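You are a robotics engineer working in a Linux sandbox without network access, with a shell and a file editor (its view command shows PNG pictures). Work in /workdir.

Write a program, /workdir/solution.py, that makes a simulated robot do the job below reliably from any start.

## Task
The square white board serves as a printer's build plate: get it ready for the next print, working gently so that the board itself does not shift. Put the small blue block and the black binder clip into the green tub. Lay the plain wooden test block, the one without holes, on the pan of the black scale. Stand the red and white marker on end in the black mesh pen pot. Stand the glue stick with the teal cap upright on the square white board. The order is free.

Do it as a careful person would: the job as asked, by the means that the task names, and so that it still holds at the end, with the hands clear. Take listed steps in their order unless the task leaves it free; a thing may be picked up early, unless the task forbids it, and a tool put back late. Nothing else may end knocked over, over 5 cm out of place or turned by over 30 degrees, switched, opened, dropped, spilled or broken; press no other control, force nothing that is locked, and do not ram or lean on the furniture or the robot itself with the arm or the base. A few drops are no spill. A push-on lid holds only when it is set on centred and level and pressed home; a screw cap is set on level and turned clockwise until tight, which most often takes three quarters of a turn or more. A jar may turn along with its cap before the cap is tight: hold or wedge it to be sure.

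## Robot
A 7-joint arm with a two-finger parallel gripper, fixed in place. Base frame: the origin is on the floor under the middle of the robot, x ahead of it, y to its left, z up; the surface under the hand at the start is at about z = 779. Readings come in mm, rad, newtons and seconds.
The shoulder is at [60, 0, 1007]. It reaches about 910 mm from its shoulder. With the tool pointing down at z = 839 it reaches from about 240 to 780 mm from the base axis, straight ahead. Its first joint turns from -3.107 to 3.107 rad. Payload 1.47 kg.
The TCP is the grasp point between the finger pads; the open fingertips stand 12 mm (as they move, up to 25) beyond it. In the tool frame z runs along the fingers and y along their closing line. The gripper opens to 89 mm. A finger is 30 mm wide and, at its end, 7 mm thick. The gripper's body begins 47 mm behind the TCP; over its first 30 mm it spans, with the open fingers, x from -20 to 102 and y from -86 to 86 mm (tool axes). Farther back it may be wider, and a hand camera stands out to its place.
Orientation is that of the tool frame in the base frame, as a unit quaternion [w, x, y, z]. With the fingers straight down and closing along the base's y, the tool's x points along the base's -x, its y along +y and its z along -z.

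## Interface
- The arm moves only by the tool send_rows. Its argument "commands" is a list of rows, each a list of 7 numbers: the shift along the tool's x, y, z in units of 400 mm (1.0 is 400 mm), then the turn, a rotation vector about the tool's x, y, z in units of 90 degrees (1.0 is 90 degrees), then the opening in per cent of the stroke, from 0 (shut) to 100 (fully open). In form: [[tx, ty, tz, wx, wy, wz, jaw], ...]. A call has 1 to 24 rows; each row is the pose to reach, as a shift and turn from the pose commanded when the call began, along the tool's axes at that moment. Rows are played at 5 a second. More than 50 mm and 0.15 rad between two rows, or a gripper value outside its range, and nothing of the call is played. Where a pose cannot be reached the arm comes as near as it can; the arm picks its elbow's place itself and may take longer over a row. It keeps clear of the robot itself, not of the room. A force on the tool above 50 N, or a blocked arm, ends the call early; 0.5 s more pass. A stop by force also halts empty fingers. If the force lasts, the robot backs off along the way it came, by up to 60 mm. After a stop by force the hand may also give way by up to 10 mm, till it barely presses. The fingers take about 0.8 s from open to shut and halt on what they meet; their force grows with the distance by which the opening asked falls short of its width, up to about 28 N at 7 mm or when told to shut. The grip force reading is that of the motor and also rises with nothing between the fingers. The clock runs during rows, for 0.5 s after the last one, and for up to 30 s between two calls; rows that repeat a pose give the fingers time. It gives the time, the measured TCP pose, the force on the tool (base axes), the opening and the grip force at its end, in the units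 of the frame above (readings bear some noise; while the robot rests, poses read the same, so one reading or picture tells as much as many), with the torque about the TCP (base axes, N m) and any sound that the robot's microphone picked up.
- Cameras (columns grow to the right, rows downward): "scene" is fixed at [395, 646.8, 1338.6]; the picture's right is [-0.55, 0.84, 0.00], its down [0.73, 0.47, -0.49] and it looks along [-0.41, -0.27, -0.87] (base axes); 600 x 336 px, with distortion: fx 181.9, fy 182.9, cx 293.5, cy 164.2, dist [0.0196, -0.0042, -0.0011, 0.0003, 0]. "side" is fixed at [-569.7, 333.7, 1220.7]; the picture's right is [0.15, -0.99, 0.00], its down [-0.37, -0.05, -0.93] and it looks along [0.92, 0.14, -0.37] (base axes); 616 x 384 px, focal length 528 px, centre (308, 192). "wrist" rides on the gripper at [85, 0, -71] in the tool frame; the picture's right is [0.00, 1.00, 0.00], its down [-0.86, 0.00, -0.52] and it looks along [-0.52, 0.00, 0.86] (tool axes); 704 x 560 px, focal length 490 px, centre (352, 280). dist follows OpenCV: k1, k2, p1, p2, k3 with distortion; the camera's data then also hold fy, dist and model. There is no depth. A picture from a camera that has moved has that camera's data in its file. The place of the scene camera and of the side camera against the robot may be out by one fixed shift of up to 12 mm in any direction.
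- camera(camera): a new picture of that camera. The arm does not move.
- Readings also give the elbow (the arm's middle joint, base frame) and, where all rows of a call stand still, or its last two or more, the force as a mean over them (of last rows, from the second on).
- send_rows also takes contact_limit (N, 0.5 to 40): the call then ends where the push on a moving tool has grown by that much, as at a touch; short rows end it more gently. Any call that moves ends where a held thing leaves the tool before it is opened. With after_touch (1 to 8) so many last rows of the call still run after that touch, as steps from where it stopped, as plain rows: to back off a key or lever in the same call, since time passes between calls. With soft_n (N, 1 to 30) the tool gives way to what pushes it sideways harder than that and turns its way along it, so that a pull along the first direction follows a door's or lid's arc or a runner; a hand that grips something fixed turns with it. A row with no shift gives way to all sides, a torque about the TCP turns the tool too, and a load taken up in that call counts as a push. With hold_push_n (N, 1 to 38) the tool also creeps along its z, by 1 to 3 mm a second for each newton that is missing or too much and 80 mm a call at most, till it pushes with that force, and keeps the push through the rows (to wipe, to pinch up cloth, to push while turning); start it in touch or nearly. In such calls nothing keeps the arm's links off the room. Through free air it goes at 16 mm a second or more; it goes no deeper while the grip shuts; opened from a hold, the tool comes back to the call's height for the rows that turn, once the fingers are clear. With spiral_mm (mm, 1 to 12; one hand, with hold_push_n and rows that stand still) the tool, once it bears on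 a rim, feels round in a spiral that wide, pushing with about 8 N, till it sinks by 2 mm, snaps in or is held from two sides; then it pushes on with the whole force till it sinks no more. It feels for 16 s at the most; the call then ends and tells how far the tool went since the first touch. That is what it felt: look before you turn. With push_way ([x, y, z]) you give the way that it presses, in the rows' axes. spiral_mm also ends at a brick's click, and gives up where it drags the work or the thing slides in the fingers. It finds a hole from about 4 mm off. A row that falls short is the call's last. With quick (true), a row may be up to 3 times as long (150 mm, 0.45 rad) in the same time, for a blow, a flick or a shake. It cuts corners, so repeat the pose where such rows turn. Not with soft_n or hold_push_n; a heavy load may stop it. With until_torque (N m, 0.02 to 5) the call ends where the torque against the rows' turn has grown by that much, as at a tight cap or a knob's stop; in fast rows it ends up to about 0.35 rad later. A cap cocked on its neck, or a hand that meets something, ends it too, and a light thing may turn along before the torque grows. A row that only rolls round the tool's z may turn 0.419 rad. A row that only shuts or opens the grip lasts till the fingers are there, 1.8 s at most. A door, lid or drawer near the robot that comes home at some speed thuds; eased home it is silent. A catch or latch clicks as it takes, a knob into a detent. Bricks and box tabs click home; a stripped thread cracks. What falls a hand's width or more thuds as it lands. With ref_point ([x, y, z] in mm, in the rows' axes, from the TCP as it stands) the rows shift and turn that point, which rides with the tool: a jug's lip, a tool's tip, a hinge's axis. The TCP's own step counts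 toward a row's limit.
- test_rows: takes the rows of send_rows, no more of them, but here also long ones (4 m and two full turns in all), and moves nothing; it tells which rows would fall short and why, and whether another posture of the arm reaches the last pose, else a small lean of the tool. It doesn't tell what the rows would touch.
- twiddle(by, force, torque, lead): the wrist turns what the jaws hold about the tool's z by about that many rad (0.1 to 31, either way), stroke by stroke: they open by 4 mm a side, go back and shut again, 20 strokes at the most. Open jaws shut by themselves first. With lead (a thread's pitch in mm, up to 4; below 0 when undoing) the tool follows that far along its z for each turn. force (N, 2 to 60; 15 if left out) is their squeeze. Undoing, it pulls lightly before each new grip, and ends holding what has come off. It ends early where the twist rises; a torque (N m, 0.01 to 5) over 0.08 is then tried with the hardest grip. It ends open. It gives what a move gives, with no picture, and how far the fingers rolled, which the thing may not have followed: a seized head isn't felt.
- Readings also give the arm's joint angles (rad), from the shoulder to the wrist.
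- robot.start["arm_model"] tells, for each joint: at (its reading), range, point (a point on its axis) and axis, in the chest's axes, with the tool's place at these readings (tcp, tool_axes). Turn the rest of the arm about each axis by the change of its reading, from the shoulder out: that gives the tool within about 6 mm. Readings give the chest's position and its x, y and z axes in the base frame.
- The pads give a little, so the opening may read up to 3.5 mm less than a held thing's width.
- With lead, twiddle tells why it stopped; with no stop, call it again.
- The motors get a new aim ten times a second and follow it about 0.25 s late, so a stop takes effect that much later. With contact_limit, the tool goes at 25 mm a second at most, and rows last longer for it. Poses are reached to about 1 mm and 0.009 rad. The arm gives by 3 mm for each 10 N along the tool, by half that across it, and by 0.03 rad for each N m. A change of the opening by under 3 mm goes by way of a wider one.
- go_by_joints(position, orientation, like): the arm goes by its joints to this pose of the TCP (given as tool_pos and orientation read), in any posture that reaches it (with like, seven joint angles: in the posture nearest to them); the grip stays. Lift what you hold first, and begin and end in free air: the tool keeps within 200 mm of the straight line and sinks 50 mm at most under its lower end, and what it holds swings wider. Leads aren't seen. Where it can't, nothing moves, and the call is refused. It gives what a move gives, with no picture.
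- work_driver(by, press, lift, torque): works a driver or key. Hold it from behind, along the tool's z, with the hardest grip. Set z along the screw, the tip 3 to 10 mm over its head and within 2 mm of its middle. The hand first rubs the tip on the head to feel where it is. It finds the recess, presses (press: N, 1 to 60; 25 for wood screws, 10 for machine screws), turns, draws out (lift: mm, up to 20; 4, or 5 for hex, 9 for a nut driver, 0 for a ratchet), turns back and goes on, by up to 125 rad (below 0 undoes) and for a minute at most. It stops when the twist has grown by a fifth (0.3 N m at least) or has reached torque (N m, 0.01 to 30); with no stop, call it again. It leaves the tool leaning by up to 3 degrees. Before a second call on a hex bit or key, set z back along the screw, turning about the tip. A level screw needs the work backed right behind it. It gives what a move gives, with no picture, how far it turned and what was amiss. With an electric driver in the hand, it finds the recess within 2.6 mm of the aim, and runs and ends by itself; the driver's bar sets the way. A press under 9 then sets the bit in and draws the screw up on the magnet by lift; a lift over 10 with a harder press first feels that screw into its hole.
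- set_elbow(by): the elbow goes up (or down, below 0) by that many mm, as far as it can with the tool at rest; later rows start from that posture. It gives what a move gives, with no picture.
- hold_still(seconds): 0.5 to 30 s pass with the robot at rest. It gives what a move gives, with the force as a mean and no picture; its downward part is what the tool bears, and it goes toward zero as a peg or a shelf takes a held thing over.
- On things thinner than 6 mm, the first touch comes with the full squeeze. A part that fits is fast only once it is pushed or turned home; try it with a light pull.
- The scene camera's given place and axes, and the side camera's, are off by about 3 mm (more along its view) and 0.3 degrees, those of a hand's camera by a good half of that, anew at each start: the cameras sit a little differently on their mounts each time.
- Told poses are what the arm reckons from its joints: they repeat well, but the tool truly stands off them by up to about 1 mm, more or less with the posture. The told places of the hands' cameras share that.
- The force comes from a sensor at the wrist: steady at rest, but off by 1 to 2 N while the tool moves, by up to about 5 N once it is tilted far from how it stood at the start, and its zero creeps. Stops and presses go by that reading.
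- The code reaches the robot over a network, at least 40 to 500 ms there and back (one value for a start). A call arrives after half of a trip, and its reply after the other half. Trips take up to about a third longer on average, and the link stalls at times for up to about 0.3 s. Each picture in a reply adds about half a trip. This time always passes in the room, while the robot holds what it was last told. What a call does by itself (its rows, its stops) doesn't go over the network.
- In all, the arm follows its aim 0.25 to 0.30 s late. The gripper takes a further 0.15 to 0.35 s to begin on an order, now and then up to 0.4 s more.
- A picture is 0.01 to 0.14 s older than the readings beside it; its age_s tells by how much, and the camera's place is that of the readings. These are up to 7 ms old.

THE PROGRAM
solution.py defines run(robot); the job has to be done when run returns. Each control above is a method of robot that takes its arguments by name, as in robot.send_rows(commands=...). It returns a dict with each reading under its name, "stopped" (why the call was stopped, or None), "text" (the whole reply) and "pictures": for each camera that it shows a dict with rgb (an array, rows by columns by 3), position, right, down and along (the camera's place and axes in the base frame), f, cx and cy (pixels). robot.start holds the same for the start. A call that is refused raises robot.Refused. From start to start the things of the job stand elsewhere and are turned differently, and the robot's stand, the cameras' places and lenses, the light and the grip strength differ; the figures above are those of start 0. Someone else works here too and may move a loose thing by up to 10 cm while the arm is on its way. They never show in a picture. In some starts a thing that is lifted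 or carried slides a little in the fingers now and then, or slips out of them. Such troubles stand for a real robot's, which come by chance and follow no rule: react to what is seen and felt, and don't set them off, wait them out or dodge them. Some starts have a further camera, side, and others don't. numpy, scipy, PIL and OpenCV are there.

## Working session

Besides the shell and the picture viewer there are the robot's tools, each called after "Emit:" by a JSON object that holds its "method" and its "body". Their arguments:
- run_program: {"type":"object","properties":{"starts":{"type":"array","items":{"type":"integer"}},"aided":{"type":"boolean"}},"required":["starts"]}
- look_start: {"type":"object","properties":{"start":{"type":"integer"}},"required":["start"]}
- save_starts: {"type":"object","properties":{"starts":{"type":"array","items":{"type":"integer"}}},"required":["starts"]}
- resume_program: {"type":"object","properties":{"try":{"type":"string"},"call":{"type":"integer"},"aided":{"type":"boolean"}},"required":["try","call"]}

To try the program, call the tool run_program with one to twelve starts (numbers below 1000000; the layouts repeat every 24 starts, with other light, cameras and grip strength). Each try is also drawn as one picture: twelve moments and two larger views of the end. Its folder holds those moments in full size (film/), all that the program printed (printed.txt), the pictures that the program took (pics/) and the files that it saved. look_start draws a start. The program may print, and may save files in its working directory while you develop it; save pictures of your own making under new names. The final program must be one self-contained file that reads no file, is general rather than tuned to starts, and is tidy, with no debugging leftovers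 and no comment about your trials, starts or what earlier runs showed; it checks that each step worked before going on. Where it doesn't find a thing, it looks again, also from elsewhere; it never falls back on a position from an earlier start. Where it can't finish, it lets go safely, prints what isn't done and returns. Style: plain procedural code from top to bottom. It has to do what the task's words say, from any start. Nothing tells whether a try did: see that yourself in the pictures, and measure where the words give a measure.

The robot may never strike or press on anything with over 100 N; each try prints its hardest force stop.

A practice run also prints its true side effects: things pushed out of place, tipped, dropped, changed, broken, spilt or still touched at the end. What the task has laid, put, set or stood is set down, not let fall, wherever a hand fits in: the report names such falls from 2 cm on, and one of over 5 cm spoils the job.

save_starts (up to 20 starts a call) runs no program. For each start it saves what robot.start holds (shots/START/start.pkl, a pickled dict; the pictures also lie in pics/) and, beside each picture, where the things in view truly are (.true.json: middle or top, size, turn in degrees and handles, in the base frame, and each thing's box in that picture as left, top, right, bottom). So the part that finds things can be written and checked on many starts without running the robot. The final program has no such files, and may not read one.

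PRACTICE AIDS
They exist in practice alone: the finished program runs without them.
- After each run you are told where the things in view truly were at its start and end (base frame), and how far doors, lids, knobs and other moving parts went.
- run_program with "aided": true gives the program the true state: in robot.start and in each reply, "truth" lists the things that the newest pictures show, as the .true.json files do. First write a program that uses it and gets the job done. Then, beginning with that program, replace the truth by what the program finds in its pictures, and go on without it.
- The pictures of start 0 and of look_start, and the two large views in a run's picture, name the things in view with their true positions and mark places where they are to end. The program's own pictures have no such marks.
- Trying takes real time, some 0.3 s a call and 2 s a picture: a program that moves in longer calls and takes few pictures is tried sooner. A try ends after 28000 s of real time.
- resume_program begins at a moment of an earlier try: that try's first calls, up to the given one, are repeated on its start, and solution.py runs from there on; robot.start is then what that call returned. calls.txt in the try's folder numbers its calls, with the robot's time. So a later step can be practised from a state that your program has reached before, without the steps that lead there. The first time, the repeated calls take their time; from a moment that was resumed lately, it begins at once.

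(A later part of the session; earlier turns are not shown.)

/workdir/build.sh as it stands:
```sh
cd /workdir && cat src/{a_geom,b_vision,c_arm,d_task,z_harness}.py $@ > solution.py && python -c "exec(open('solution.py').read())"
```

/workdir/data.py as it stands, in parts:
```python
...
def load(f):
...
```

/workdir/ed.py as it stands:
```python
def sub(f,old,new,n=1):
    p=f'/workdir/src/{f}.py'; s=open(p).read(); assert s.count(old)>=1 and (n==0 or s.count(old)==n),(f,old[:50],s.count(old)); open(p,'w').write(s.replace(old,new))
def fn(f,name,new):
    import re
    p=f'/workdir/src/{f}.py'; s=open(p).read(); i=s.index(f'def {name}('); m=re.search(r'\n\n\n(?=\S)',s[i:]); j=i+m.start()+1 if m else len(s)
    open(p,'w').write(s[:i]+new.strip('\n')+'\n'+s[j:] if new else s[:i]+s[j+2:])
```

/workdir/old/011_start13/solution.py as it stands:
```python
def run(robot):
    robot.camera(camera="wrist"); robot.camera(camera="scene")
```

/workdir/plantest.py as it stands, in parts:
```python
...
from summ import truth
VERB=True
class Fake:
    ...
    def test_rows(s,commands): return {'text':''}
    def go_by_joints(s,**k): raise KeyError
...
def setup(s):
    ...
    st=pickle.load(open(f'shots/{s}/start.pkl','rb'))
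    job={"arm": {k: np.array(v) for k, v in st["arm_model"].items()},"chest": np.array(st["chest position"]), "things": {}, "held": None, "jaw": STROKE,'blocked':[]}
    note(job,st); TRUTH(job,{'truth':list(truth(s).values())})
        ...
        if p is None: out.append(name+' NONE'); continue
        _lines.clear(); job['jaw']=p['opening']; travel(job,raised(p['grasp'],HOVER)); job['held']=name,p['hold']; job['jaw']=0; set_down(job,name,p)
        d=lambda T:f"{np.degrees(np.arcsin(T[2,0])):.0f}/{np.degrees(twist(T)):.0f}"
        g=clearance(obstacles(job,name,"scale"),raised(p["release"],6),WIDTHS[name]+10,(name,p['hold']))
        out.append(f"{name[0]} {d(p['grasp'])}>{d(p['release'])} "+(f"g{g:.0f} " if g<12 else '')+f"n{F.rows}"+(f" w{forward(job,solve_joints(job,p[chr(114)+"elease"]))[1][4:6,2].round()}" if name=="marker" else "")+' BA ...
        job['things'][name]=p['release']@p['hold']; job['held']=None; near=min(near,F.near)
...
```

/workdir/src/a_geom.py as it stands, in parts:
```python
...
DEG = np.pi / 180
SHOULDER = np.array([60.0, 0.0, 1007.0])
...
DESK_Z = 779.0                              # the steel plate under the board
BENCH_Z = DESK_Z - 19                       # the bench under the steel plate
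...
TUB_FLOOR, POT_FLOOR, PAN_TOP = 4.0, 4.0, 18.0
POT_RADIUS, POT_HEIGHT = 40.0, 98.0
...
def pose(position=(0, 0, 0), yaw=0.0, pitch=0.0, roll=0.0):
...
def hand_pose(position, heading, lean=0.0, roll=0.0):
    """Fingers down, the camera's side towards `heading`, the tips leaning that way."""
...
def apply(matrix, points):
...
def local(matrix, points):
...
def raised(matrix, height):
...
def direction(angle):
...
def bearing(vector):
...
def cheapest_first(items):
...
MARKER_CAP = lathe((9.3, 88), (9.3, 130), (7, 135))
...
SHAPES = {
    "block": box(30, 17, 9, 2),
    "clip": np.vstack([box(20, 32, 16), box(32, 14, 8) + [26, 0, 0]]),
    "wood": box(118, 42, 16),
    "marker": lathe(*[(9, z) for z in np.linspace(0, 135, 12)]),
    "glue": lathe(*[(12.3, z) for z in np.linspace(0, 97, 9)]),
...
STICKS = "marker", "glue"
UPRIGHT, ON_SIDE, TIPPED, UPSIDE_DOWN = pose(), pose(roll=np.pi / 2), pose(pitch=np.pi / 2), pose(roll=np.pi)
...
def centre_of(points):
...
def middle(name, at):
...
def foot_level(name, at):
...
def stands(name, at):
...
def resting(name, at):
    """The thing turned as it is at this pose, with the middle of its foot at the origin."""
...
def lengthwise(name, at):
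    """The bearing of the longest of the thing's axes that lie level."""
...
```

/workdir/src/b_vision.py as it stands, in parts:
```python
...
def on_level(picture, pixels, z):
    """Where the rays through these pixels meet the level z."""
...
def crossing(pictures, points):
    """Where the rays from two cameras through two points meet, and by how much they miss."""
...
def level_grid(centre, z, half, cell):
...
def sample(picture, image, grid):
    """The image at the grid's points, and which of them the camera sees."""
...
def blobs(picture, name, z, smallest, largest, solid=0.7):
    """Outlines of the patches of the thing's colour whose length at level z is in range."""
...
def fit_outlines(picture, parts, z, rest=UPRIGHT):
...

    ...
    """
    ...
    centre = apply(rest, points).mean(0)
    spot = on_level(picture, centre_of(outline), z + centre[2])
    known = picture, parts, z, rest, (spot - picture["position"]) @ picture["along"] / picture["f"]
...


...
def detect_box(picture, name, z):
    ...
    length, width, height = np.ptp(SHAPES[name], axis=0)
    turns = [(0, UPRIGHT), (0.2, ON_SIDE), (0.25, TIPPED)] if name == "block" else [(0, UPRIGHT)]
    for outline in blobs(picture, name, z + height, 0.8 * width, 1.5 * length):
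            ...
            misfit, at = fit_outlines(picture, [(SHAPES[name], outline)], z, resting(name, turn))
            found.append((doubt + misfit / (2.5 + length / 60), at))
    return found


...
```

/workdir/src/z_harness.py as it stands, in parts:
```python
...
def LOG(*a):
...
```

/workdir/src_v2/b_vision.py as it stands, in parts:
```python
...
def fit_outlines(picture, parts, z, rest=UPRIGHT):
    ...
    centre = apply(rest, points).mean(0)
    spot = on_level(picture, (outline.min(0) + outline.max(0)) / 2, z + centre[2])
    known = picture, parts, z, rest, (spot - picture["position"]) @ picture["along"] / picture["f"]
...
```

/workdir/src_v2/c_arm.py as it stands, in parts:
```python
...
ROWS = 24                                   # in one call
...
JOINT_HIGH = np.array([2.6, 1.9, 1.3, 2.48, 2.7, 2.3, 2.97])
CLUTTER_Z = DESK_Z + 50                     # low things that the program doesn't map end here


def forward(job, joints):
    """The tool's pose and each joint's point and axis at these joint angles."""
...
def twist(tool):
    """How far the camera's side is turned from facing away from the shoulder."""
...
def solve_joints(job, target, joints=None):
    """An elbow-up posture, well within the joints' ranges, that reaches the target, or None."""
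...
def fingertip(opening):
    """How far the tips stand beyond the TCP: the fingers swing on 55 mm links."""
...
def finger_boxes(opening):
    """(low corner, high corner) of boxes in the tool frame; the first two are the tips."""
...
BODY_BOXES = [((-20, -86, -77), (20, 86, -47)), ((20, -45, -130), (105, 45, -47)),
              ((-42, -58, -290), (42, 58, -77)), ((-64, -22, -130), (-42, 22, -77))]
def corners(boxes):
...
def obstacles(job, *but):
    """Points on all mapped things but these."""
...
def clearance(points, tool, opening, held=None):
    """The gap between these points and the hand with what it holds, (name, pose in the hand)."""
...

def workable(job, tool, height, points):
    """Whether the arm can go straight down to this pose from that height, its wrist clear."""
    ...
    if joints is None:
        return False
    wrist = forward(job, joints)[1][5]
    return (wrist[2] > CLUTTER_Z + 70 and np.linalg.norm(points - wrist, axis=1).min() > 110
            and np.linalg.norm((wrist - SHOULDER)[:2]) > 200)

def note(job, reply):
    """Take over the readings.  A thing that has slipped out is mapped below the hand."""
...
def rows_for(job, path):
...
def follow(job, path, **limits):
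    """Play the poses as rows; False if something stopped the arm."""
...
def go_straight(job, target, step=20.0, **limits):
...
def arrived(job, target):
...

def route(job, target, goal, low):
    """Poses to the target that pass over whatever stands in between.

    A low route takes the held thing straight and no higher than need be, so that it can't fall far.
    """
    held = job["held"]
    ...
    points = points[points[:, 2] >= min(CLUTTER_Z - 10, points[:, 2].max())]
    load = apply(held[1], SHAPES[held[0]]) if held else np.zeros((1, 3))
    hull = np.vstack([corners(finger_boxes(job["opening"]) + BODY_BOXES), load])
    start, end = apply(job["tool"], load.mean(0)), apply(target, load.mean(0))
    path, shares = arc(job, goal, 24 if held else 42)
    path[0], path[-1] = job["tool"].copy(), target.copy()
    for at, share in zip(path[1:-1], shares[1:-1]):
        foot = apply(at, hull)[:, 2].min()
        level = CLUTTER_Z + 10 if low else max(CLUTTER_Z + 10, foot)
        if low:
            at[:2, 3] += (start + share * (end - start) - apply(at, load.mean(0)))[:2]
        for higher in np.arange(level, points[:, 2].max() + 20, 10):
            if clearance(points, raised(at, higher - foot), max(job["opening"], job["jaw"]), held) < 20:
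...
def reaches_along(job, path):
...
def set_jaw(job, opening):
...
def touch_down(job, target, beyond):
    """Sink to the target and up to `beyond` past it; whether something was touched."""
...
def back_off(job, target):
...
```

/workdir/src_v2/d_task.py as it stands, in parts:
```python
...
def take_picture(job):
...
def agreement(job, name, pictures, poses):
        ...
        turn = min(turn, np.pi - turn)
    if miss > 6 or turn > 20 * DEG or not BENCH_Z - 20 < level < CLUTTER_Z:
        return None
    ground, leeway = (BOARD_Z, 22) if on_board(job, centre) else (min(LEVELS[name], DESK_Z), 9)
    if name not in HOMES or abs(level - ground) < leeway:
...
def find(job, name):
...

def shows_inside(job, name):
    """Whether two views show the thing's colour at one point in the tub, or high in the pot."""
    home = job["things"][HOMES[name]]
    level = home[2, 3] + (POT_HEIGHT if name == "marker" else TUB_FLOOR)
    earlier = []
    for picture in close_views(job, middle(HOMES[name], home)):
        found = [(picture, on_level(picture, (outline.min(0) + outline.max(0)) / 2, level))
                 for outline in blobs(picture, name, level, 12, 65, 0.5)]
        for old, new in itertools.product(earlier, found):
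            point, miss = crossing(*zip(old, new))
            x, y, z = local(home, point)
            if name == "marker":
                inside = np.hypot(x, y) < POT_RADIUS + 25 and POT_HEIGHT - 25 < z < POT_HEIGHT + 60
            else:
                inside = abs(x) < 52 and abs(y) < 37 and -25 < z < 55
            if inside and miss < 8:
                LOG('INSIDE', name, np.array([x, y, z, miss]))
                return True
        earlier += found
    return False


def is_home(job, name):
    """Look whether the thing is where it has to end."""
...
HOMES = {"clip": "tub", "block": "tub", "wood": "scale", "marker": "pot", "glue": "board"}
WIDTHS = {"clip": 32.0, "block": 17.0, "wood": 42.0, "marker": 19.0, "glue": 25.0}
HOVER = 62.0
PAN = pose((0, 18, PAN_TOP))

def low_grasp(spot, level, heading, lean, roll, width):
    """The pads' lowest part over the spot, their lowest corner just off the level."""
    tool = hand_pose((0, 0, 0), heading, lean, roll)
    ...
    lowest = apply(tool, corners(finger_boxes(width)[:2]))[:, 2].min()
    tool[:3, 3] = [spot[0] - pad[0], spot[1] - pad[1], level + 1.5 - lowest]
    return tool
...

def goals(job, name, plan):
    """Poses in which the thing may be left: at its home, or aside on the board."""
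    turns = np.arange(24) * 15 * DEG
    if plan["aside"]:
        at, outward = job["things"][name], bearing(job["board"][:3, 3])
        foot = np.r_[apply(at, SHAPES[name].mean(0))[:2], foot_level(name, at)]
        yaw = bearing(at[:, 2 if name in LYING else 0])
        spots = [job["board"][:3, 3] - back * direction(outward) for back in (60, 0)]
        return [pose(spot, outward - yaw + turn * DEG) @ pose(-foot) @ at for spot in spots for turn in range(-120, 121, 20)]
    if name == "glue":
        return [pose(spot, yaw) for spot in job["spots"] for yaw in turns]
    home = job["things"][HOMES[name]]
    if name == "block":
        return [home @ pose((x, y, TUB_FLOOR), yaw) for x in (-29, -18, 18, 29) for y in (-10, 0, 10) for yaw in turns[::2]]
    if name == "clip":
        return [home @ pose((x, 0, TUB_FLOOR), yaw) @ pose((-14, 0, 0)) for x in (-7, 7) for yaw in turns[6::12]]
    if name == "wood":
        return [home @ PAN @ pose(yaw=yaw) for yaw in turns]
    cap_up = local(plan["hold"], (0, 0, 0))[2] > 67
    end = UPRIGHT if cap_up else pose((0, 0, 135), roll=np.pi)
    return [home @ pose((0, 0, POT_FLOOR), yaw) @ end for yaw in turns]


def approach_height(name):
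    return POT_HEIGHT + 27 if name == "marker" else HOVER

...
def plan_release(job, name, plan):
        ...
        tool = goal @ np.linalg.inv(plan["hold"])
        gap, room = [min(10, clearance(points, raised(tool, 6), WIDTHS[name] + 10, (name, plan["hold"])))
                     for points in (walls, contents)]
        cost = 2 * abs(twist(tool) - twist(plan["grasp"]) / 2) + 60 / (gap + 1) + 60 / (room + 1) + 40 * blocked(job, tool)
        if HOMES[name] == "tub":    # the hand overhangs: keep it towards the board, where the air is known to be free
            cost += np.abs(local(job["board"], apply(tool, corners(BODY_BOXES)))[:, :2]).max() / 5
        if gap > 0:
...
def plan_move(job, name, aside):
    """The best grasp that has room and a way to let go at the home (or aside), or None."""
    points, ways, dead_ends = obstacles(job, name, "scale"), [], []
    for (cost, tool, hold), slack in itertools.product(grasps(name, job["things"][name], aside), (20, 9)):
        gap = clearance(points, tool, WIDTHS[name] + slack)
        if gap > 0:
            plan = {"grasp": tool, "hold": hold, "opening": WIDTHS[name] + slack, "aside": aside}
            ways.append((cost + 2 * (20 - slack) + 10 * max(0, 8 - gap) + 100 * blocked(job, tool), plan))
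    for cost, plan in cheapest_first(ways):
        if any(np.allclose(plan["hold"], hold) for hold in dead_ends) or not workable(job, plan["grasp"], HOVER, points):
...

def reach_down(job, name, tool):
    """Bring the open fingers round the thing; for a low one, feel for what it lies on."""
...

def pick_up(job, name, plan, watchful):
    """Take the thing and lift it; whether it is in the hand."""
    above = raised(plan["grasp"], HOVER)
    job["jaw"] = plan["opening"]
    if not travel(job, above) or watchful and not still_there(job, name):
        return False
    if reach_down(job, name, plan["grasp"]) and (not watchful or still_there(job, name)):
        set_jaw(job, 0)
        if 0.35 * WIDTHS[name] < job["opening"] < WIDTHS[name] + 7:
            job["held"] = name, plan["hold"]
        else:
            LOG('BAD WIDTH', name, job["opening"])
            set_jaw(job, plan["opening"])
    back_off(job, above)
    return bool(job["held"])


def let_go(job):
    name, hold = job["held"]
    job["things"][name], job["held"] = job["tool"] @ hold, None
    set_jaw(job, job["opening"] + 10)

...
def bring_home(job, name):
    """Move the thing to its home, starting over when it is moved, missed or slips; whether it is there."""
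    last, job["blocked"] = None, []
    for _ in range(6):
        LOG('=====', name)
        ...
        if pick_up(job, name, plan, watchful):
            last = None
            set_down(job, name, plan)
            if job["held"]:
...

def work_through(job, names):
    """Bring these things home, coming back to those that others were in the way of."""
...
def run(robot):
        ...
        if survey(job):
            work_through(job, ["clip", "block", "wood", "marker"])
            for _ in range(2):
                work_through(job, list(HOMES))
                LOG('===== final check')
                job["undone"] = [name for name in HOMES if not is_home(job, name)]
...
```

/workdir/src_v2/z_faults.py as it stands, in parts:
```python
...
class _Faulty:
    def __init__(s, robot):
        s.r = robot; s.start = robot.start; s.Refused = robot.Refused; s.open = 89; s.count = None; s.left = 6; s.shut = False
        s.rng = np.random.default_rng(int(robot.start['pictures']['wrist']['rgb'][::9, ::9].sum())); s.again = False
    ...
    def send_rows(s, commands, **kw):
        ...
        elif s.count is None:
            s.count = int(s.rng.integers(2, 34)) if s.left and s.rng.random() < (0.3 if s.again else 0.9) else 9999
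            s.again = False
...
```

```bash
cd /workdir && python - <<'E'
from ed import *
sub('b_vision','misfit / (2.5 + length / 60)','misfit / 4.3')
sub('b_vision','[(0, UPRIGHT), (0.2, ON_SIDE), (0.25, TIPPED)]','[(0, UPRIGHT), (0.1, ON_SIDE), (0.15, TIPPED)]')
# ---- arm
sub('c_arm','''def workable(''','''def underside(job, tool):
    """The level of the lowest point of the hand and of what it holds."""
    level = apply(tool, corners(finger_boxes(job["opening"]) + BODY_BOXES))[:, 2].min()
    if job["held"]:
        name, hold = job["held"]
        level = min(level, foot_level(name, tool @ hold))
    return level


def workable(''')
sub('c_arm','''    load = apply(held[1], SHAPES[held[0]]) if held else np.zeros((1, 3))
    hull = np.vstack([corners(finger_boxes(job["opening"]) + BODY_BOXES), load])
    start, end = apply(job["tool"], load.mean(0)), apply(target, load.mean(0))
''','''    load = apply(held[1], centre_of(SHAPES[held[0]])) if held else np.zeros(3)
    start, end = apply(job["tool"], load), apply(target, load)
''')
sub('c_arm','foot = apply(at, hull)[:, 2].min()','foot = underside(job, at)')
sub('c_arm','apply(at, load.mean(0))','apply(at, load)')
fn('c_arm','travel','''
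def swing_over(job, target):
    """Go by joints to above the target.  The hand's way is then only roughly known, so it goes high."""
    start, end = [raised(at, max(0, OPEN_AIR_Z - underside(job, at))) for at in (job["tool"], target)]
    goal = solve_joints(job, end)
    if goal is not None and go_straight(job, start):
        x, y, z, w = Rotation.from_matrix(end[:3, :3]).as_quat().tolist()
        with contextlib.suppress(job["robot"].Refused):
            note(job, job["robot"].go_by_joints(position=end[:3, 3].tolist(), orientation=[w, x, y, z], like=goal.tolist()))


def travel(job, target):
    """Go through free air to the target; whether the arm got there."""
    goal = solve_joints(job, target)
    if goal is None:
        return False
    for second_try in (False, True):
        elbow_astray = abs(job["joints"][2]) > 1.0 and not job["held"]
        if second_try or elbow_astray:
            swing_over(job, target)
        path = route(job, target, goal, low=bool(job["held"]))
        if job["held"] and not reaches_along(job, path):
            path = route(job, target, goal, low=False)
        for first in range(0, len(path), ROWS):
            leg = path[first:first + ROWS]
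            if "would fall short" in job["robot"].test_rows(commands=rows_for(job, leg))["text"]:
                LOG('NOT BY ROWS')
                break
            if not follow(job, leg):
                return False
        if arrived(job, target):
            return True
    return False
''')
sub('c_arm','''end here
''','''end here
OPEN_AIR_Z = DESK_Z + 200
''')
# ---- task
sub('d_task','''    if miss > 6 or turn > 20 * DEG or not BENCH_Z - 20 < level < CLUTTER_Z:
        return None
''','''    if miss > 6 or not BENCH_Z - 20 < level < CLUTTER_Z:
        return None
    if turn > 20 * DEG and name != "block":     # the block may have tumbled into any pose
        return None
''')
sub('d_task','(outline.min(0) + outline.max(0)) / 2','centre_of(outline)')
fn('d_task','shows_inside','''
def shows_inside(job, name):
    """Whether two views show the thing's colour in the tub, or over the pot and not beside its foot."""
    home = job["things"][HOMES[name]]
    level = home[2, 3] + (POT_HEIGHT if name == "marker" else TUB_FLOOR)
    earlier = []
    for picture in close_views(job, middle(HOMES[name], home)):
        found = [(picture, on_level(picture, centre_of(outline), level))
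                 for outline in blobs(picture, name, level, 12, 65, 0.5)]
        crossings = [crossing(*zip(old, new)) for old, new in itertools.product(earlier, found)]
        x, y, z = local(home, np.reshape([point for point, miss in crossings if miss < 8], (-1, 3))).T
        if name == "marker":
            over = (np.hypot(x, y) < POT_RADIUS + 12) & (np.abs(z - POT_HEIGHT - 18) < 42)
            beside = (np.abs(np.hypot(x, y) - POT_RADIUS - 60) < 45) & (np.abs(z - 15) < 20)
            inside = over.any() and not beside.any()
        else:
            inside = ((np.abs(x) < 52) & (np.abs(y) < 37) & (np.abs(z - 15) < 40)).any()
        if inside:
            LOG('INSIDE', name)
            return True
        earlier += found
    return False
''')
fn('d_task','is_home','''
def mapped_at_home(job, name):
    at = job["things"][name]
    if name == "glue":
        return stands(name, at) and on_board(job, at[:3, 3], -30)
    place, half = {"scale": (PAN, (85, 85)), "tub": (pose(), (57, 42)), "pot": (pose(), POT_RADIUS)}[HOMES[name]]
    return (np.abs(local(job["things"][HOMES[name]] @ place, apply(at, SHAPES[name]))[:, :2]) < half).all()


def is_home(job, name):
    """Look whether the thing is where it has to end."""
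    if name != "glue" and not find(job, HOMES[name]):
        return False
    if HOMES[name] in ("tub", "pot"):
        return shows_inside(job, name)
    return find(job, name) and mapped_at_home(job, name)
''')
sub('d_task','''WIDTHS = {"clip": 32.0, "block": 17.0, "wood": 42.0, "marker": 19.0, "glue": 25.0}
''','''TIP_GAP = 1.2                               # between the shut fingertips and the ground
''')
sub('d_task','level + 1.5 - lowest','level + TIP_GAP - lowest')
fn('d_task','grasps','''
def grasps_from_above(name, at):
    """Ways to take a standing stick by its top: (cost, the tool's pose, the stick's pose in the hand)."""
    spot = apply(at, centre_of(SHAPES[name])) + [0, 0, np.ptp(SHAPES[name][:, 2]) / 2 - 26]
    ways = []
    for turn, lean in itertools.product(range(-150, 151, 15), (0, 10, 20, 30, 38, 46)):
        tool = hand_pose(spot, bearing(spot - SHOULDER) + turn * DEG, lean * DEG) @ pose((0, 0, -10))
        ways.append((lean + abs(turn) / 10, tool, np.linalg.inv(tool) @ at))
    return ways


def grasps(name, at, aside):
    """Ways to take the thing: (cost, the tool's pose, the thing's pose in the hand)."""
    if stands(name, at):
        return grasps_from_above(name, at)
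    centre, yaw = apply(at, centre_of(SHAPES[name])), lengthwise(name, at)
    ways, choices = [], []
    if name in STICKS and not aside:
        # Held at the end that is on the camera's side, it comes upright as the hand tips up.
        for turn, lean in itertools.product((0, 180) if name == "marker" else (0,), (-5, -15, -25, 3)):
            choices.append((abs(lean + 7), yaw + turn * DEG, np.ptp(SHAPES[name][:, 2]) / 2 - 19, lean))
    else:
        turns = range(0, 360, 90 if name in ("block", "clip") else 180)
        for turn, lean, side in itertools.product(turns, (-10, 0, 10, 18, 25, 31, 37, 43), (0, -1, 1)):
            heading = yaw + turn * DEG
            ahead = 20 * side - 0.45 * lean if name == "wood" else 10 * side
            if name == "clip":
                ahead += (middle(name, at) - centre) @ direction(heading)
            choices.append((abs(lean) + 40 * abs(side) + 60 * (turn % 180 > 0), heading, ahead, lean))
    # The hand may come a little askew: the shutting fingers square the thing up.
    slants = (0, 0), (5, 0), (-5, 0), (10, 0), (-10, 0), (0, 10), (0, -10)
    for (cost, heading, ahead, lean), (roll, skew) in itertools.product(choices, slants):
        spot = np.r_[centre[:2], foot_level(name, at)] + ahead * direction(heading)
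        width = np.ptp(apply(at, SHAPES[name]) @ direction(heading + np.pi / 2))
        tool = low_grasp(spot, heading + skew * DEG, lean * DEG, roll * DEG, width)
        square = low_grasp(spot, heading, lean * DEG, 0, width)
        ways.append((cost + 10 * abs(twist(square)) + 5 * abs(roll + skew), tool, np.linalg.inv(square) @ at))
    return ways
''')
sub('d_task','def low_grasp(spot, level, heading','def low_grasp(spot, heading')
sub('d_task','''just off the level."""''','''just off the ground there."""''')
sub('d_task','''tool[:3, 3] = [spot[0] - pad[0], spot[1] - pad[1], level + TIP_GAP - lowest]''','''tool[:3, 3] = spot - [pad[0], pad[1], lowest - TIP_GAP]''')
fn('d_task','goals','''
def goals(job, name, plan):
    """Poses in which the thing may be left: at its home, or aside on the board where it is easier to take."""
    turns = np.arange(24) * 15 * DEG
    at = job["things"][name]
    rest = resting(name, pose(yaw=-lengthwise(name, at)) @ at)
    if plan["aside"]:
        outward = bearing(job["board"][:3, 3])
        spots = [job["board"][:3, 3] + apply(pose(yaw=outward), (x, y, 0)) for x in (-60, 0) for y in (0, -70, 70)]
        return [pose(spot, outward + turn * DEG) @ rest for spot in spots for turn in range(-120, 121, 20)]
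    if name == "glue":
        return [pose(spot, yaw) for spot in job["spots"] for yaw in turns]
    home = job["things"][HOMES[name]]
    if name == "block":
        spots = itertools.product((-29, -18, 18, 29), (-10, 0, 10), [TUB_FLOOR])
        return [home @ pose(spot, yaw) @ rest for spot in spots for yaw in turns[::2]]
    if name == "clip":
        return [home @ pose((x, 0, TUB_FLOOR), yaw) @ rest for x in (-7, 7) for yaw in turns[::6]]
    if name == "wood":
        return [home @ PAN @ pose(yaw=yaw) @ rest for yaw in turns]
    hand = local(plan["hold"], (0, 0, -100)) - centre_of(SHAPES[name])
    end = resting(name, UPRIGHT if hand[2] > 0 else UPSIDE_DOWN)
    # A marker held from the side can only swing away from the hand, so it is aimed short of the pot's middle.
    return [home @ pose((0, 0, POT_FLOOR), yaw) @ end @ pose(hand * [0.07, 0.07, 0]) for yaw in turns]
''')
fn('d_task','blocked','''
def fingertips(tool, opening):
    return list(apply(tool, [(0, side * opening / 2, fingertip(opening)) for side in (-1, 1)]))


def blocked(job, tool, opening):
    """A cost for bringing the fingertips near places where they have met something in their way."""
    pairs = itertools.product(fingertips(tool, opening), job["blocked"])
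    return sum(60 * np.exp(-np.linalg.norm(tip - other) / 8) for tip, other in pairs)
''')
sub('d_task','WIDTHS[name] + 10, (name','plan["width"] + 10, (name')
sub('d_task','''        cost = 2 * abs(twist(tool) - twist(plan["grasp"]) / 2) + 60 / (gap + 1) + 60 / (room + 1) + 40 * blocked(job, tool)
''','''        cost = 2 * abs(twist(tool) - twist(plan["grasp"]) / 2) + 60 / (gap + 1) + 60 / (room + 1)
        cost += blocked(job, tool, plan["width"])
''')
sub('d_task','if HOMES[name] == "tub":    #','if HOMES[name] == "tub":    #')
sub('d_task','''        gap = clearance(points, tool, WIDTHS[name] + slack)
        if gap > 0:
            plan = {"grasp": tool, "hold": hold, "opening": WIDTHS[name] + slack, "aside": aside}
            ways.append((cost + 2 * (20 - slack) + 10 * max(0, 8 - gap) + 100 * blocked(job, tool), plan))
''','''        width = np.ptp(apply(hold, SHAPES[name])[:, 1])
        gap = clearance(points, tool, width + slack)
        if gap > 0:
            plan = {"grasp": tool, "hold": hold, "width": width, "opening": width + slack, "aside": aside}
            ways.append((cost + 2 * (20 - slack) + 10 * max(0, 8 - gap) + blocked(job, tool, width + slack), plan))
''')
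sub('d_task','''    points, ways, dead_ends = obstacles(job, name, "scale"), [], []
    for (cost, tool, hold), slack in itertools.product(grasps(name, job["things"][name], aside), (20, 9)):
''','''    at, points, ways, dead_ends = job["things"][name], obstacles(job, name, "scale"), [], []
    if foot_level(name, at) < DESK_Z - 8:       # down on the bench, the plate's edge may be in the way
        plate = level_grid(middle(name, at), DESK_Z - 2, 70, 4).reshape(-1, 3)
        points = np.vstack([points] + [point for point in plate if on_board(job, point, 3)])
    for (cost, tool, hold), slack in itertools.product(grasps(name, at, aside), (20, 9)):
''')
fn('d_task','reach_down','''
def marker_sits_true(job):
    """Whether the held marker hasn't swung between the pads, which would move its cap's edge in the picture."""
    picture, at = take_picture(job), job["tool"] @ job["held"][1]
    edge, pads = MARKER_CAP[:, 2].min(), local(at, job["tool"][:3, 3])[2]
    facing = at @ pose(yaw=bearing(local(at, picture["position"])))
    strip = [[(9, y, edge + share * (pads - edge)) for y in range(-6, 7)] for share in np.linspace(0.4, 0.8, 9)]
    red, _ = sample(picture, picture["red"], apply(facing, strip))
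    LOG('strip', np.percentile(red, 35, axis=1), pads)
    return np.all((np.percentile(red, 35, axis=1) > 0.25) == (pads > edge))


def reach_down(job, name, plan):
    """Bring the open fingers round the thing, feeling for the ground under a low one; whether they got there."""
    if stands(name, job["things"][name]):
        return not touch_down(job, plan["grasp"], 0)
    touch_down(job, plan["grasp"], 28)
    short = job["tool"][2, 3] - plan["grasp"][2, 3]
    LOG('touch', short)
    go_straight(job, raised(job["tool"], TIP_GAP + max(0, fingertip(plan["width"]) - fingertip(plan["opening"]))))
    return short < 6
''')
fn('d_task','pick_up','''
def pick_up(job, name, plan, watchful):
    """Take the thing and lift it; whether it is in the hand."""
    above = raised(plan["grasp"], HOVER)
    job["jaw"] = plan["opening"]
    if not travel(job, above) or watchful and not still_there(job, name):
        return False
    if not reach_down(job, name, plan):
        job["blocked"] += fingertips(plan["grasp"], plan["opening"])
        LOG('BLOCKED', name)
    elif not watchful or still_there(job, name):
        set_jaw(job, 0)
        if 5 < job["opening"] < min(plan["width"] + 10, plan["opening"] - 2):
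            job["held"] = name, plan["hold"]
        else:
            LOG('BAD WIDTH', name, job["opening"])
            job["blocked"] += fingertips(plan["grasp"], plan["opening"])
            set_jaw(job, plan["opening"])
    back_off(job, above)
    return bool(job["held"])
''')
fn('d_task','set_down','''
def carry(job, name, plan, target):
    """Take the held thing to the target; whether it got there and still sits well in the hand.

    The hand turns over the board first, where a thing that slips out is easily taken up again.
    """
    stops = [target]
    if HOMES[name] in ("tub", "pot") and not plan["aside"]:
        limit = 90 - np.ptp(SHAPES[name], axis=0).max() / 2
        spot = apply(job["board"], np.clip(local(job["board"], target[:3, 3]), -limit, limit))
        stop = pose(yaw=bearing(spot) - bearing(target[:3, 3])) @ target
        stop[:2, 3] = spot[:2]
        stop = raised(stop, CLUTTER_Z + 10 - underside(job, stop))
        if solve_joints(job, stop) is not None and clearance(obstacles(job, name), stop, plan["width"], job["held"]) > 20:
            stops.insert(0, stop)
    from_the_side = name == "marker" and abs(target[2, 2]) < 0.7
    return all(travel(job, stop) and job["held"] and (not from_the_side or marker_sits_true(job)) for stop in stops)


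def set_down(job, name, plan):
    """Carry the held thing to its place, and let go if it comes to rest there."""
    tool = plan["release"]
    above = raised(tool, approach_height(name))
    if not carry(job, name, plan, above):
        LOG('NOT CARRIED', name)
        return
    touched = touch_down(job, tool, 15)
    LOG('set down', name, job["tool"][2, 3] - tool[2, 3])
    if job["held"] and touched and job["tool"][2, 3] - tool[2, 3] < 28:
        let_go(job)
    elif job["held"]:
        job["blocked"] += fingertips(tool, plan["width"])
        LOG('BLOCKED', name)
    back_off(job, above)
''')
sub('d_task','''    last, job["blocked"] = None, []
    for _ in range(6):''','''    last = None
    for _ in range(6):''')
sub('d_task','''            return False
        plan = plan_move(job, name, aside=False)''','''            return False
        if mapped_at_home(job, name):
            return True
        plan = plan_move(job, name, aside=False)''')
fn('d_task','work_through','''
def work_through(job):
    """Clear the board, coming back to what others were in the way of, then fetch the glue stick."""
    for name in ["clip", "block", "wood", "marker"] * 2 + ["glue"]:
        if name in job["undone"] and bring_home(job, name):
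            job["undone"].remove(name)
''')
sub('d_task','''            work_through(job, ["clip", "block", "wood", "marker"])
            for _ in range(2):
                work_through(job, list(HOMES))
''','''            for _ in range(2):
                work_through(job)
''')
sub('d_task','"things": {}, "held"','"things": {}, "blocked": [], "held"')
E
grep -n "WIDTHS\|LYING" src/*.py; sed -i 's/WIDTHS\[name\]/p["width"]/; s/^VERB=True/VERB=True; marker_sits_true=lambda j:True/' plantest.py; sed -i "s/' HIGH'\*('NOT LOW' in _lines)/f' z{F.zmax:.0f}'*int(F.zmax>(912 if name=='marker' else 856))/" plantest.py;  bash build.sh && time python plantest.py 2>&1 | tail -40
```

```text
0 c 0/-18>0/-115 g6 n35|b 0/59>0/-23 g5 n34|w 25/69>25/24 n15|m -5/-20>85/-56 n40 w[990. 990.]|g 10/0>10/1 n18 sh 47 3
1 c 0/39>0/-95 g6 n44|b 0/-88>0/-3 g5 n36|w 18/-84>18/-29 n16|m -5/-112>85/-61 n44 w[985. 985.]|g 20/0>20/2 n24 sh 29 3
2 c 0/-16>0/-28 g6 n27|b 0/62>0/-122 g5 n58|w 18/72>18/41 n16|m -5/177>85/88 n47 w[989. 989.]|g 0/0>0/-1 n16 sh 33 3
3 c 0/-77>0/175 g6 n73|b 0/59>0/-98 g5 n52|w 25/69>25/24 n15|m -5/-14>85/-23 n39 w[993. 993.]|g 0/0>0/-1 n22 z939 sh 60 3
4 c 0/-73>0/-127 g6 n28|b 0/62>0/-34 g5 n35|w 31/71>31/-4 n16|m -5/27>85/41 n43 w[990. 990.]|g 10/0>10/1 n17 sh 96 3
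5 c 0/87>0/96 g6 n21|b 0/66>0/-176 g5 n69|w 25/75>25/-2 n16|m -5/31>85/72 n46 w[989. 989.]|g 20/0>20/0 n21 sh 42 3
6 c 0/-7>0/-95 g6 n39|b 0/82>0/-6 g5 n38|w 25/83>25/25 n15|m -5/-160>85/-82 n43 w[978. 978.]|g 0/0>0/5 n12 sh 27 3
7 c 0/-1>0/-97 g6 n32|b 0/59>0/172 g5 n40|w 25/69>25/24 n15|m -5/44>85/69 n43 w[989. 989.]|g 20/135>20/68 n22 sh 47 4
8 c 0/64>0/-50 g6 n40|b 0/59>0/-142 g5 n61|w 25/69>25/24 n15|m 3/-21>87/-80 g11 n43 w[958. 958.]|g 20/0>20/-1 n15 sh 36 3
9 c 0/20>0/-46 g6 n34|b 0/62>0/-137 g5 n63|w 18/72>18/41 n16|m -5/96>85/58 n40 w[990. 990.]|g 0/0>0/-1 n23 sh 68 3
  bad None [ 826. -144.  984.] [-0.16  1.01 -0.34  0.57  0.54  1.27 -0.28]
  bad None [ 833. -137.  969.] [-0.16  1.01 -0.34  0.57  0.54  1.27 -0.28]
  bad None [ 837. -134.  954.] [-0.16  1.01 -0.34  0.57  0.54  1.27 -0.28]
10 c 0/53>0/-107 g6 n48|b 0/62>0/163 g5 n40|w 18/72>18/41 n16|m -5/28>85/90 n48 w[992. 992.]|g 20/0>20/-1 n30 BAD sh 80 3
11 c 0/17>0/37 g6 n20|b 0/59>0/-56 g5 n40|w 25/69>25/24 n15|m -5/15>85/21 n44 w[993. 993.]|g 20/0>20/1 n20 sh 65 3
12 c 0/10>0/-127 g6 n45|b 0/55>0/-36 g5 n37|w 18/66>18/36 n16|m -5/19>85/100 n55 w[993. 993.]|g 0/0>0/-1 n19 sh 49 3
13 c 0/-75>0/176 g6 n76|b 0/66>0/-98 g5 n56|w 25/75>25/-2 n16|m 3/-11>87/-74 g11 n46 w[958. 958.]|g 0/0>0/0 n29 sh 34 4
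14 c 0/31>0/-122 g6 n46|b 0/62>0/-36 g5 n39|w 31/71>31/-4 n16|m -5/138>85/74 n40 w[977. 977.]|g 10/0>10/-0 n24 sh 117 3
15 c 0/86>0/20 g6 n31|b 0/62>0/106 g5 n31|w 18/72>18/41 n17|m -5/24>85/88 n53 w[991. 991.]|g 0/0>0/-2 n19 sh 46 3
16 c 0/60>0/-48 g6 n39|b 0/65>0/-139 g5 n60|w 25/74>25/28 n15|m 3/25>87/70 g11 n46 w[958. 958.]|g 0/0>0/2 n26 sh 56 3
17 c 0/16>0/-87 g6 n41|b 0/66>0/-178 g5 n72|w 25/75>25/-2 n16|m -5/-36>85/-68 n45 w[988. 988.]|g 20/0>20/-1 n17 sh 46 3
18 c 0/84>0/-110 g6 n49|b 0/55>0/-20 g5 n30|w 18/66>18/36 n15|m -5/2>85/70 n46 w[990. 990.]|g 0/0>0/0 n16 sh 78 3
19 c 0/29>0/-55 g6 n31|b 0/62>0/-149 g5 n64|w 18/72>18/41 n16|m -5/75>85/52 n40 w[990. 990.]|g 0/0>0/1 n25 sh 65 3
20 c 0/51>0/-58 g6 n44|b 0/65>0/-149 g5 n67|w 25/74>25/28 n16|m -5/-16>85/-86 n48 w[990. 990.]|g 0/0>0/-0 n14 sh 32 3
21 c 0/55>0/-109 g6 n51|b 0/59>0/-20 g5 n34|w 25/69>25/24 n15|m -5/-41>85/-66 n37 w[989. 989.]|g 0/0>0/1 n25 z899 sh 66 3
  bad marker [472. 328. 977.] [ 0.36 -0.02 -0.02  2.48  2.03  1.12 -2.54]
  bad None [472. 328. 972.] [ 0.35  0.11 -0.02  2.48  2.07  1.19 -2.66]
22 c 0/-21>0/-54 g6 n28|b 0/62>0/-144 g5 n60|w 31/71>31/-4 n16|m -5/18>85/35 n42 w[991. 991.] BAD|g 38/0>38/-0 n22 sh 65 3
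23 c 0/-43>0/-120 g6 n30|b 0/62>0/-27 g5 n33|w 31/71>31/-4 n16|m -5/-4>85/-58 n29 w[990. 990.] HELD|g 10/0>10/0 n23 sh 93 3
real	1m21.834s
user	1m21.663s
sys	0m0.064s
```

```bash
cd /workdir && python - <<'E'
from ed import *
sub('c_arm','def route(job, target, goal, low):','def route(job, target, goal, bow=None):')
sub('c_arm','''    A low route takes the held thing straight and no higher than need be, so that it can't fall far.
''','''    With a `bow`, the held thing goes no higher than need be, on a line bowed that far to one side.
''')
sub('c_arm','''    start, end = apply(job["tool"], load), apply(target, load)
''','''    start, end = apply(job["tool"], load), apply(target, load)
    left = direction(bearing(end - start) + np.pi / 2)
''')
sub('c_arm','''        level = CLUTTER_Z + 10 if low else max(CLUTTER_Z + 10, foot)
        if low:
            at[:2, 3] += (start + share * (end - start) - apply(at, load))[:2]
''','''        level = max(CARRY_Z, foot)
        if bow is not None:
            level = CARRY_Z
            at[:2, 3] += (start + share * (end - start) + bow * np.sin(np.pi * share) * left - apply(at, load))[:2]
''')
sub('c_arm','OPEN_AIR_Z = DESK_Z + 200\n','CARRY_Z = CLUTTER_Z + 10\nOPEN_AIR_Z = DESK_Z + 200\n')
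sub('d_task','CLUTTER_Z + 10 - underside','CARRY_Z - underside')
sub('c_arm','''def swing_over(''','''def low_route(job, target, goal):
    """The route that keeps the held thing lowest, so that it can't fall far."""
    paths = {bow: route(job, target, goal, bow) for bow in (0, 50, -50, 100, -100)}
    ways = [(max(at[2, 3] for at in path + [target]) + abs(bow) / 3, path) for bow, path in paths.items()]
    for _, path in cheapest_first(ways):
        if reaches_along(job, path):
            return path
    return route(job, target, goal)


def swing_over(''')
sub('c_arm','''        path = route(job, target, goal, low=bool(job["held"]))
        if job["held"] and not reaches_along(job, path):
            path = route(job, target, goal, low=False)
''','''        path = low_route(job, target, goal) if job["held"] else route(job, target, goal)
''')
E
bash build.sh; cat > t.py <<'E'
import plantest
from plantest import *
for s in (23,22):
    job=setup(s); name='marker'
    for n in ('clip','block','wood'): del job['things'][n]
    F=job['robot']=Fake(job); travel(job,view_pose(middle(name,job['things'][name]),300,0,25))
    p=plan_move(job,name,False); print(p['release'][:3,3],np.degrees(twist(p['release'])))
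    for h in (145,125,100,50,0):
        q=solve_joints(job,raised(p['release'],h)); print(h,None if q is None else q.round(2))
E
python t.py
```

```text
[358.8279499  310.56304098 899.01191213] -58.10321305498037
145 [ 1.28 -0.13  0.12  2.48 -1.47  1.53  2.35]
125 None
100 None
50 None
0 [ 1.27  0.28  0.13  2.46 -1.52  1.54  2.74]
[471.62484038 328.27976182 899.01191213] 35.426877838404366
145 [ 0.47 -0.12 -0.11  2.46  1.98  1.05 -2.42]
125 [ 0.47 -0.08 -0.11  2.47  2.    1.08 -2.48]
100 [ 0.46 -0.02 -0.12  2.48  2.03  1.12 -2.54]
50 [ 0.46  0.12 -0.13  2.48  2.07  1.21 -2.66]
0 [ 0.43  0.27 -0.11  2.46  2.11  1.29 -2.78]
```

```bash
cd /workdir && python - <<'E'
from ed import *
fn('c_arm','workable','''
def workable(job, tool, height, points):
    """Whether the arm can go straight down to this pose from that height, its wrist clear."""
    for higher in (height + 20, height, height / 2, height / 4, 0):
        joints = solve_joints(job, raised(tool, higher))
        if joints is None:
            return False
    wrist = forward(job, joints)[1][5]
    return (wrist[2] > CLUTTER_Z + 70 and np.linalg.norm(points - wrist, axis=1).min() > 110
            and np.linalg.norm((wrist - SHOULDER)[:2]) > 200)
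''')
E
bash build.sh && time python plantest.py 2>&1 | sed 's/^\([0-9]*\) .*|m /\1 m /' | paste - -; bash build.sh src/z_faults.py
```

```text
0 m -5/-20>85/-56 n40 w[990. 990.]|g 10/0>10/1 n18 sh 47 4	1 m -5/-112>85/-61 n44 w[985. 985.]|g 20/0>20/2 n24 sh 29 4
2 m -5/177>85/88 n47 w[989. 989.]|g 0/0>0/-1 n16 sh 33 4	3 m -5/-14>85/-23 n39 w[993. 993.]|g 0/0>0/-1 n22 sh 60 5
4 m -5/27>85/41 n43 w[990. 990.]|g 10/0>10/1 n17 sh 96 4	5 m -5/31>85/72 n46 w[989. 989.]|g 20/0>20/0 n21 sh 42 4
6 m -5/-160>85/-82 n43 w[978. 978.]|g 0/0>0/5 n12 sh 27 4	7 m -5/44>85/69 n43 w[989. 989.]|g 20/135>20/68 n22 sh 47 5
8 m 3/-21>87/-80 g11 n43 w[958. 958.]|g 20/0>20/-1 n15 sh 36 4	9 m -5/96>85/58 n40 w[990. 990.]|g 0/0>0/-1 n23 sh 68 4
  bad None [ 826. -144.  984.] [-0.16  1.01 -0.34  0.57  0.54  1.27 -0.28]	  bad None [ 833. -137.  969.] [-0.16  1.01 -0.34  0.57  0.54  1.27 -0.28]
  bad None [ 837. -134.  954.] [-0.16  1.01 -0.34  0.57  0.54  1.27 -0.28]	10 m -5/28>85/90 n48 w[992. 992.]|g 20/0>20/-1 n30 BAD sh 80 4
11 m -5/15>85/21 n44 w[993. 993.]|g 20/0>20/1 n20 sh 65 4	12 m -5/19>85/100 n55 w[993. 993.]|g 0/0>0/-1 n19 sh 49 4
13 m 3/-11>87/-74 g11 n46 w[958. 958.]|g 0/0>0/0 n29 sh 34 5	14 m -5/138>85/74 n40 w[977. 977.]|g 10/0>10/-0 n24 sh 117 4
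15 m -5/24>85/88 n53 w[991. 991.]|g 0/0>0/-2 n19 sh 46 4	16 m 3/25>87/70 g11 n46 w[958. 958.]|g 0/0>0/2 n26 sh 56 5
17 m -5/-36>85/-68 n45 w[988. 988.]|g 20/0>20/-1 n17 sh 46 4	18 m -5/2>85/70 n46 w[990. 990.]|g 0/0>0/0 n16 sh 78 4
19 m -5/75>85/52 n40 w[990. 990.]|g 0/0>0/1 n25 sh 65 4	20 m -5/-16>85/-86 n48 w[990. 990.]|g 0/0>0/-0 n14 sh 32 5
21 m -5/-41>85/-66 n37 w[989. 989.]|g 0/0>0/1 n25 sh 66 4	22 m -5/18>85/51 n42 w[988. 988.]|g 38/0>38/-0 n22 sh 65 4
23 m -5/-4>85/68 n46 w[989. 989.]|g 10/0>10/0 n23 sh 93 4	
real	1m45.098s
user	1m45.167s
sys	0m0.083s
```

```bash
cd /workdir && python - <<'E'
from ed import *
sub('z_faults','s.rng.integers(2, 34)','s.rng.integers(2, 17 if s.open > 38 else 22 if 23 < s.open < 27 else 42)')
sub('z_faults','0.3 if s.again','0.15 if s.again')
sub('z_faults','s.left = 6','s.left = 7')
E
bash build.sh src/z_faults.py
```

```text
(no output)
```

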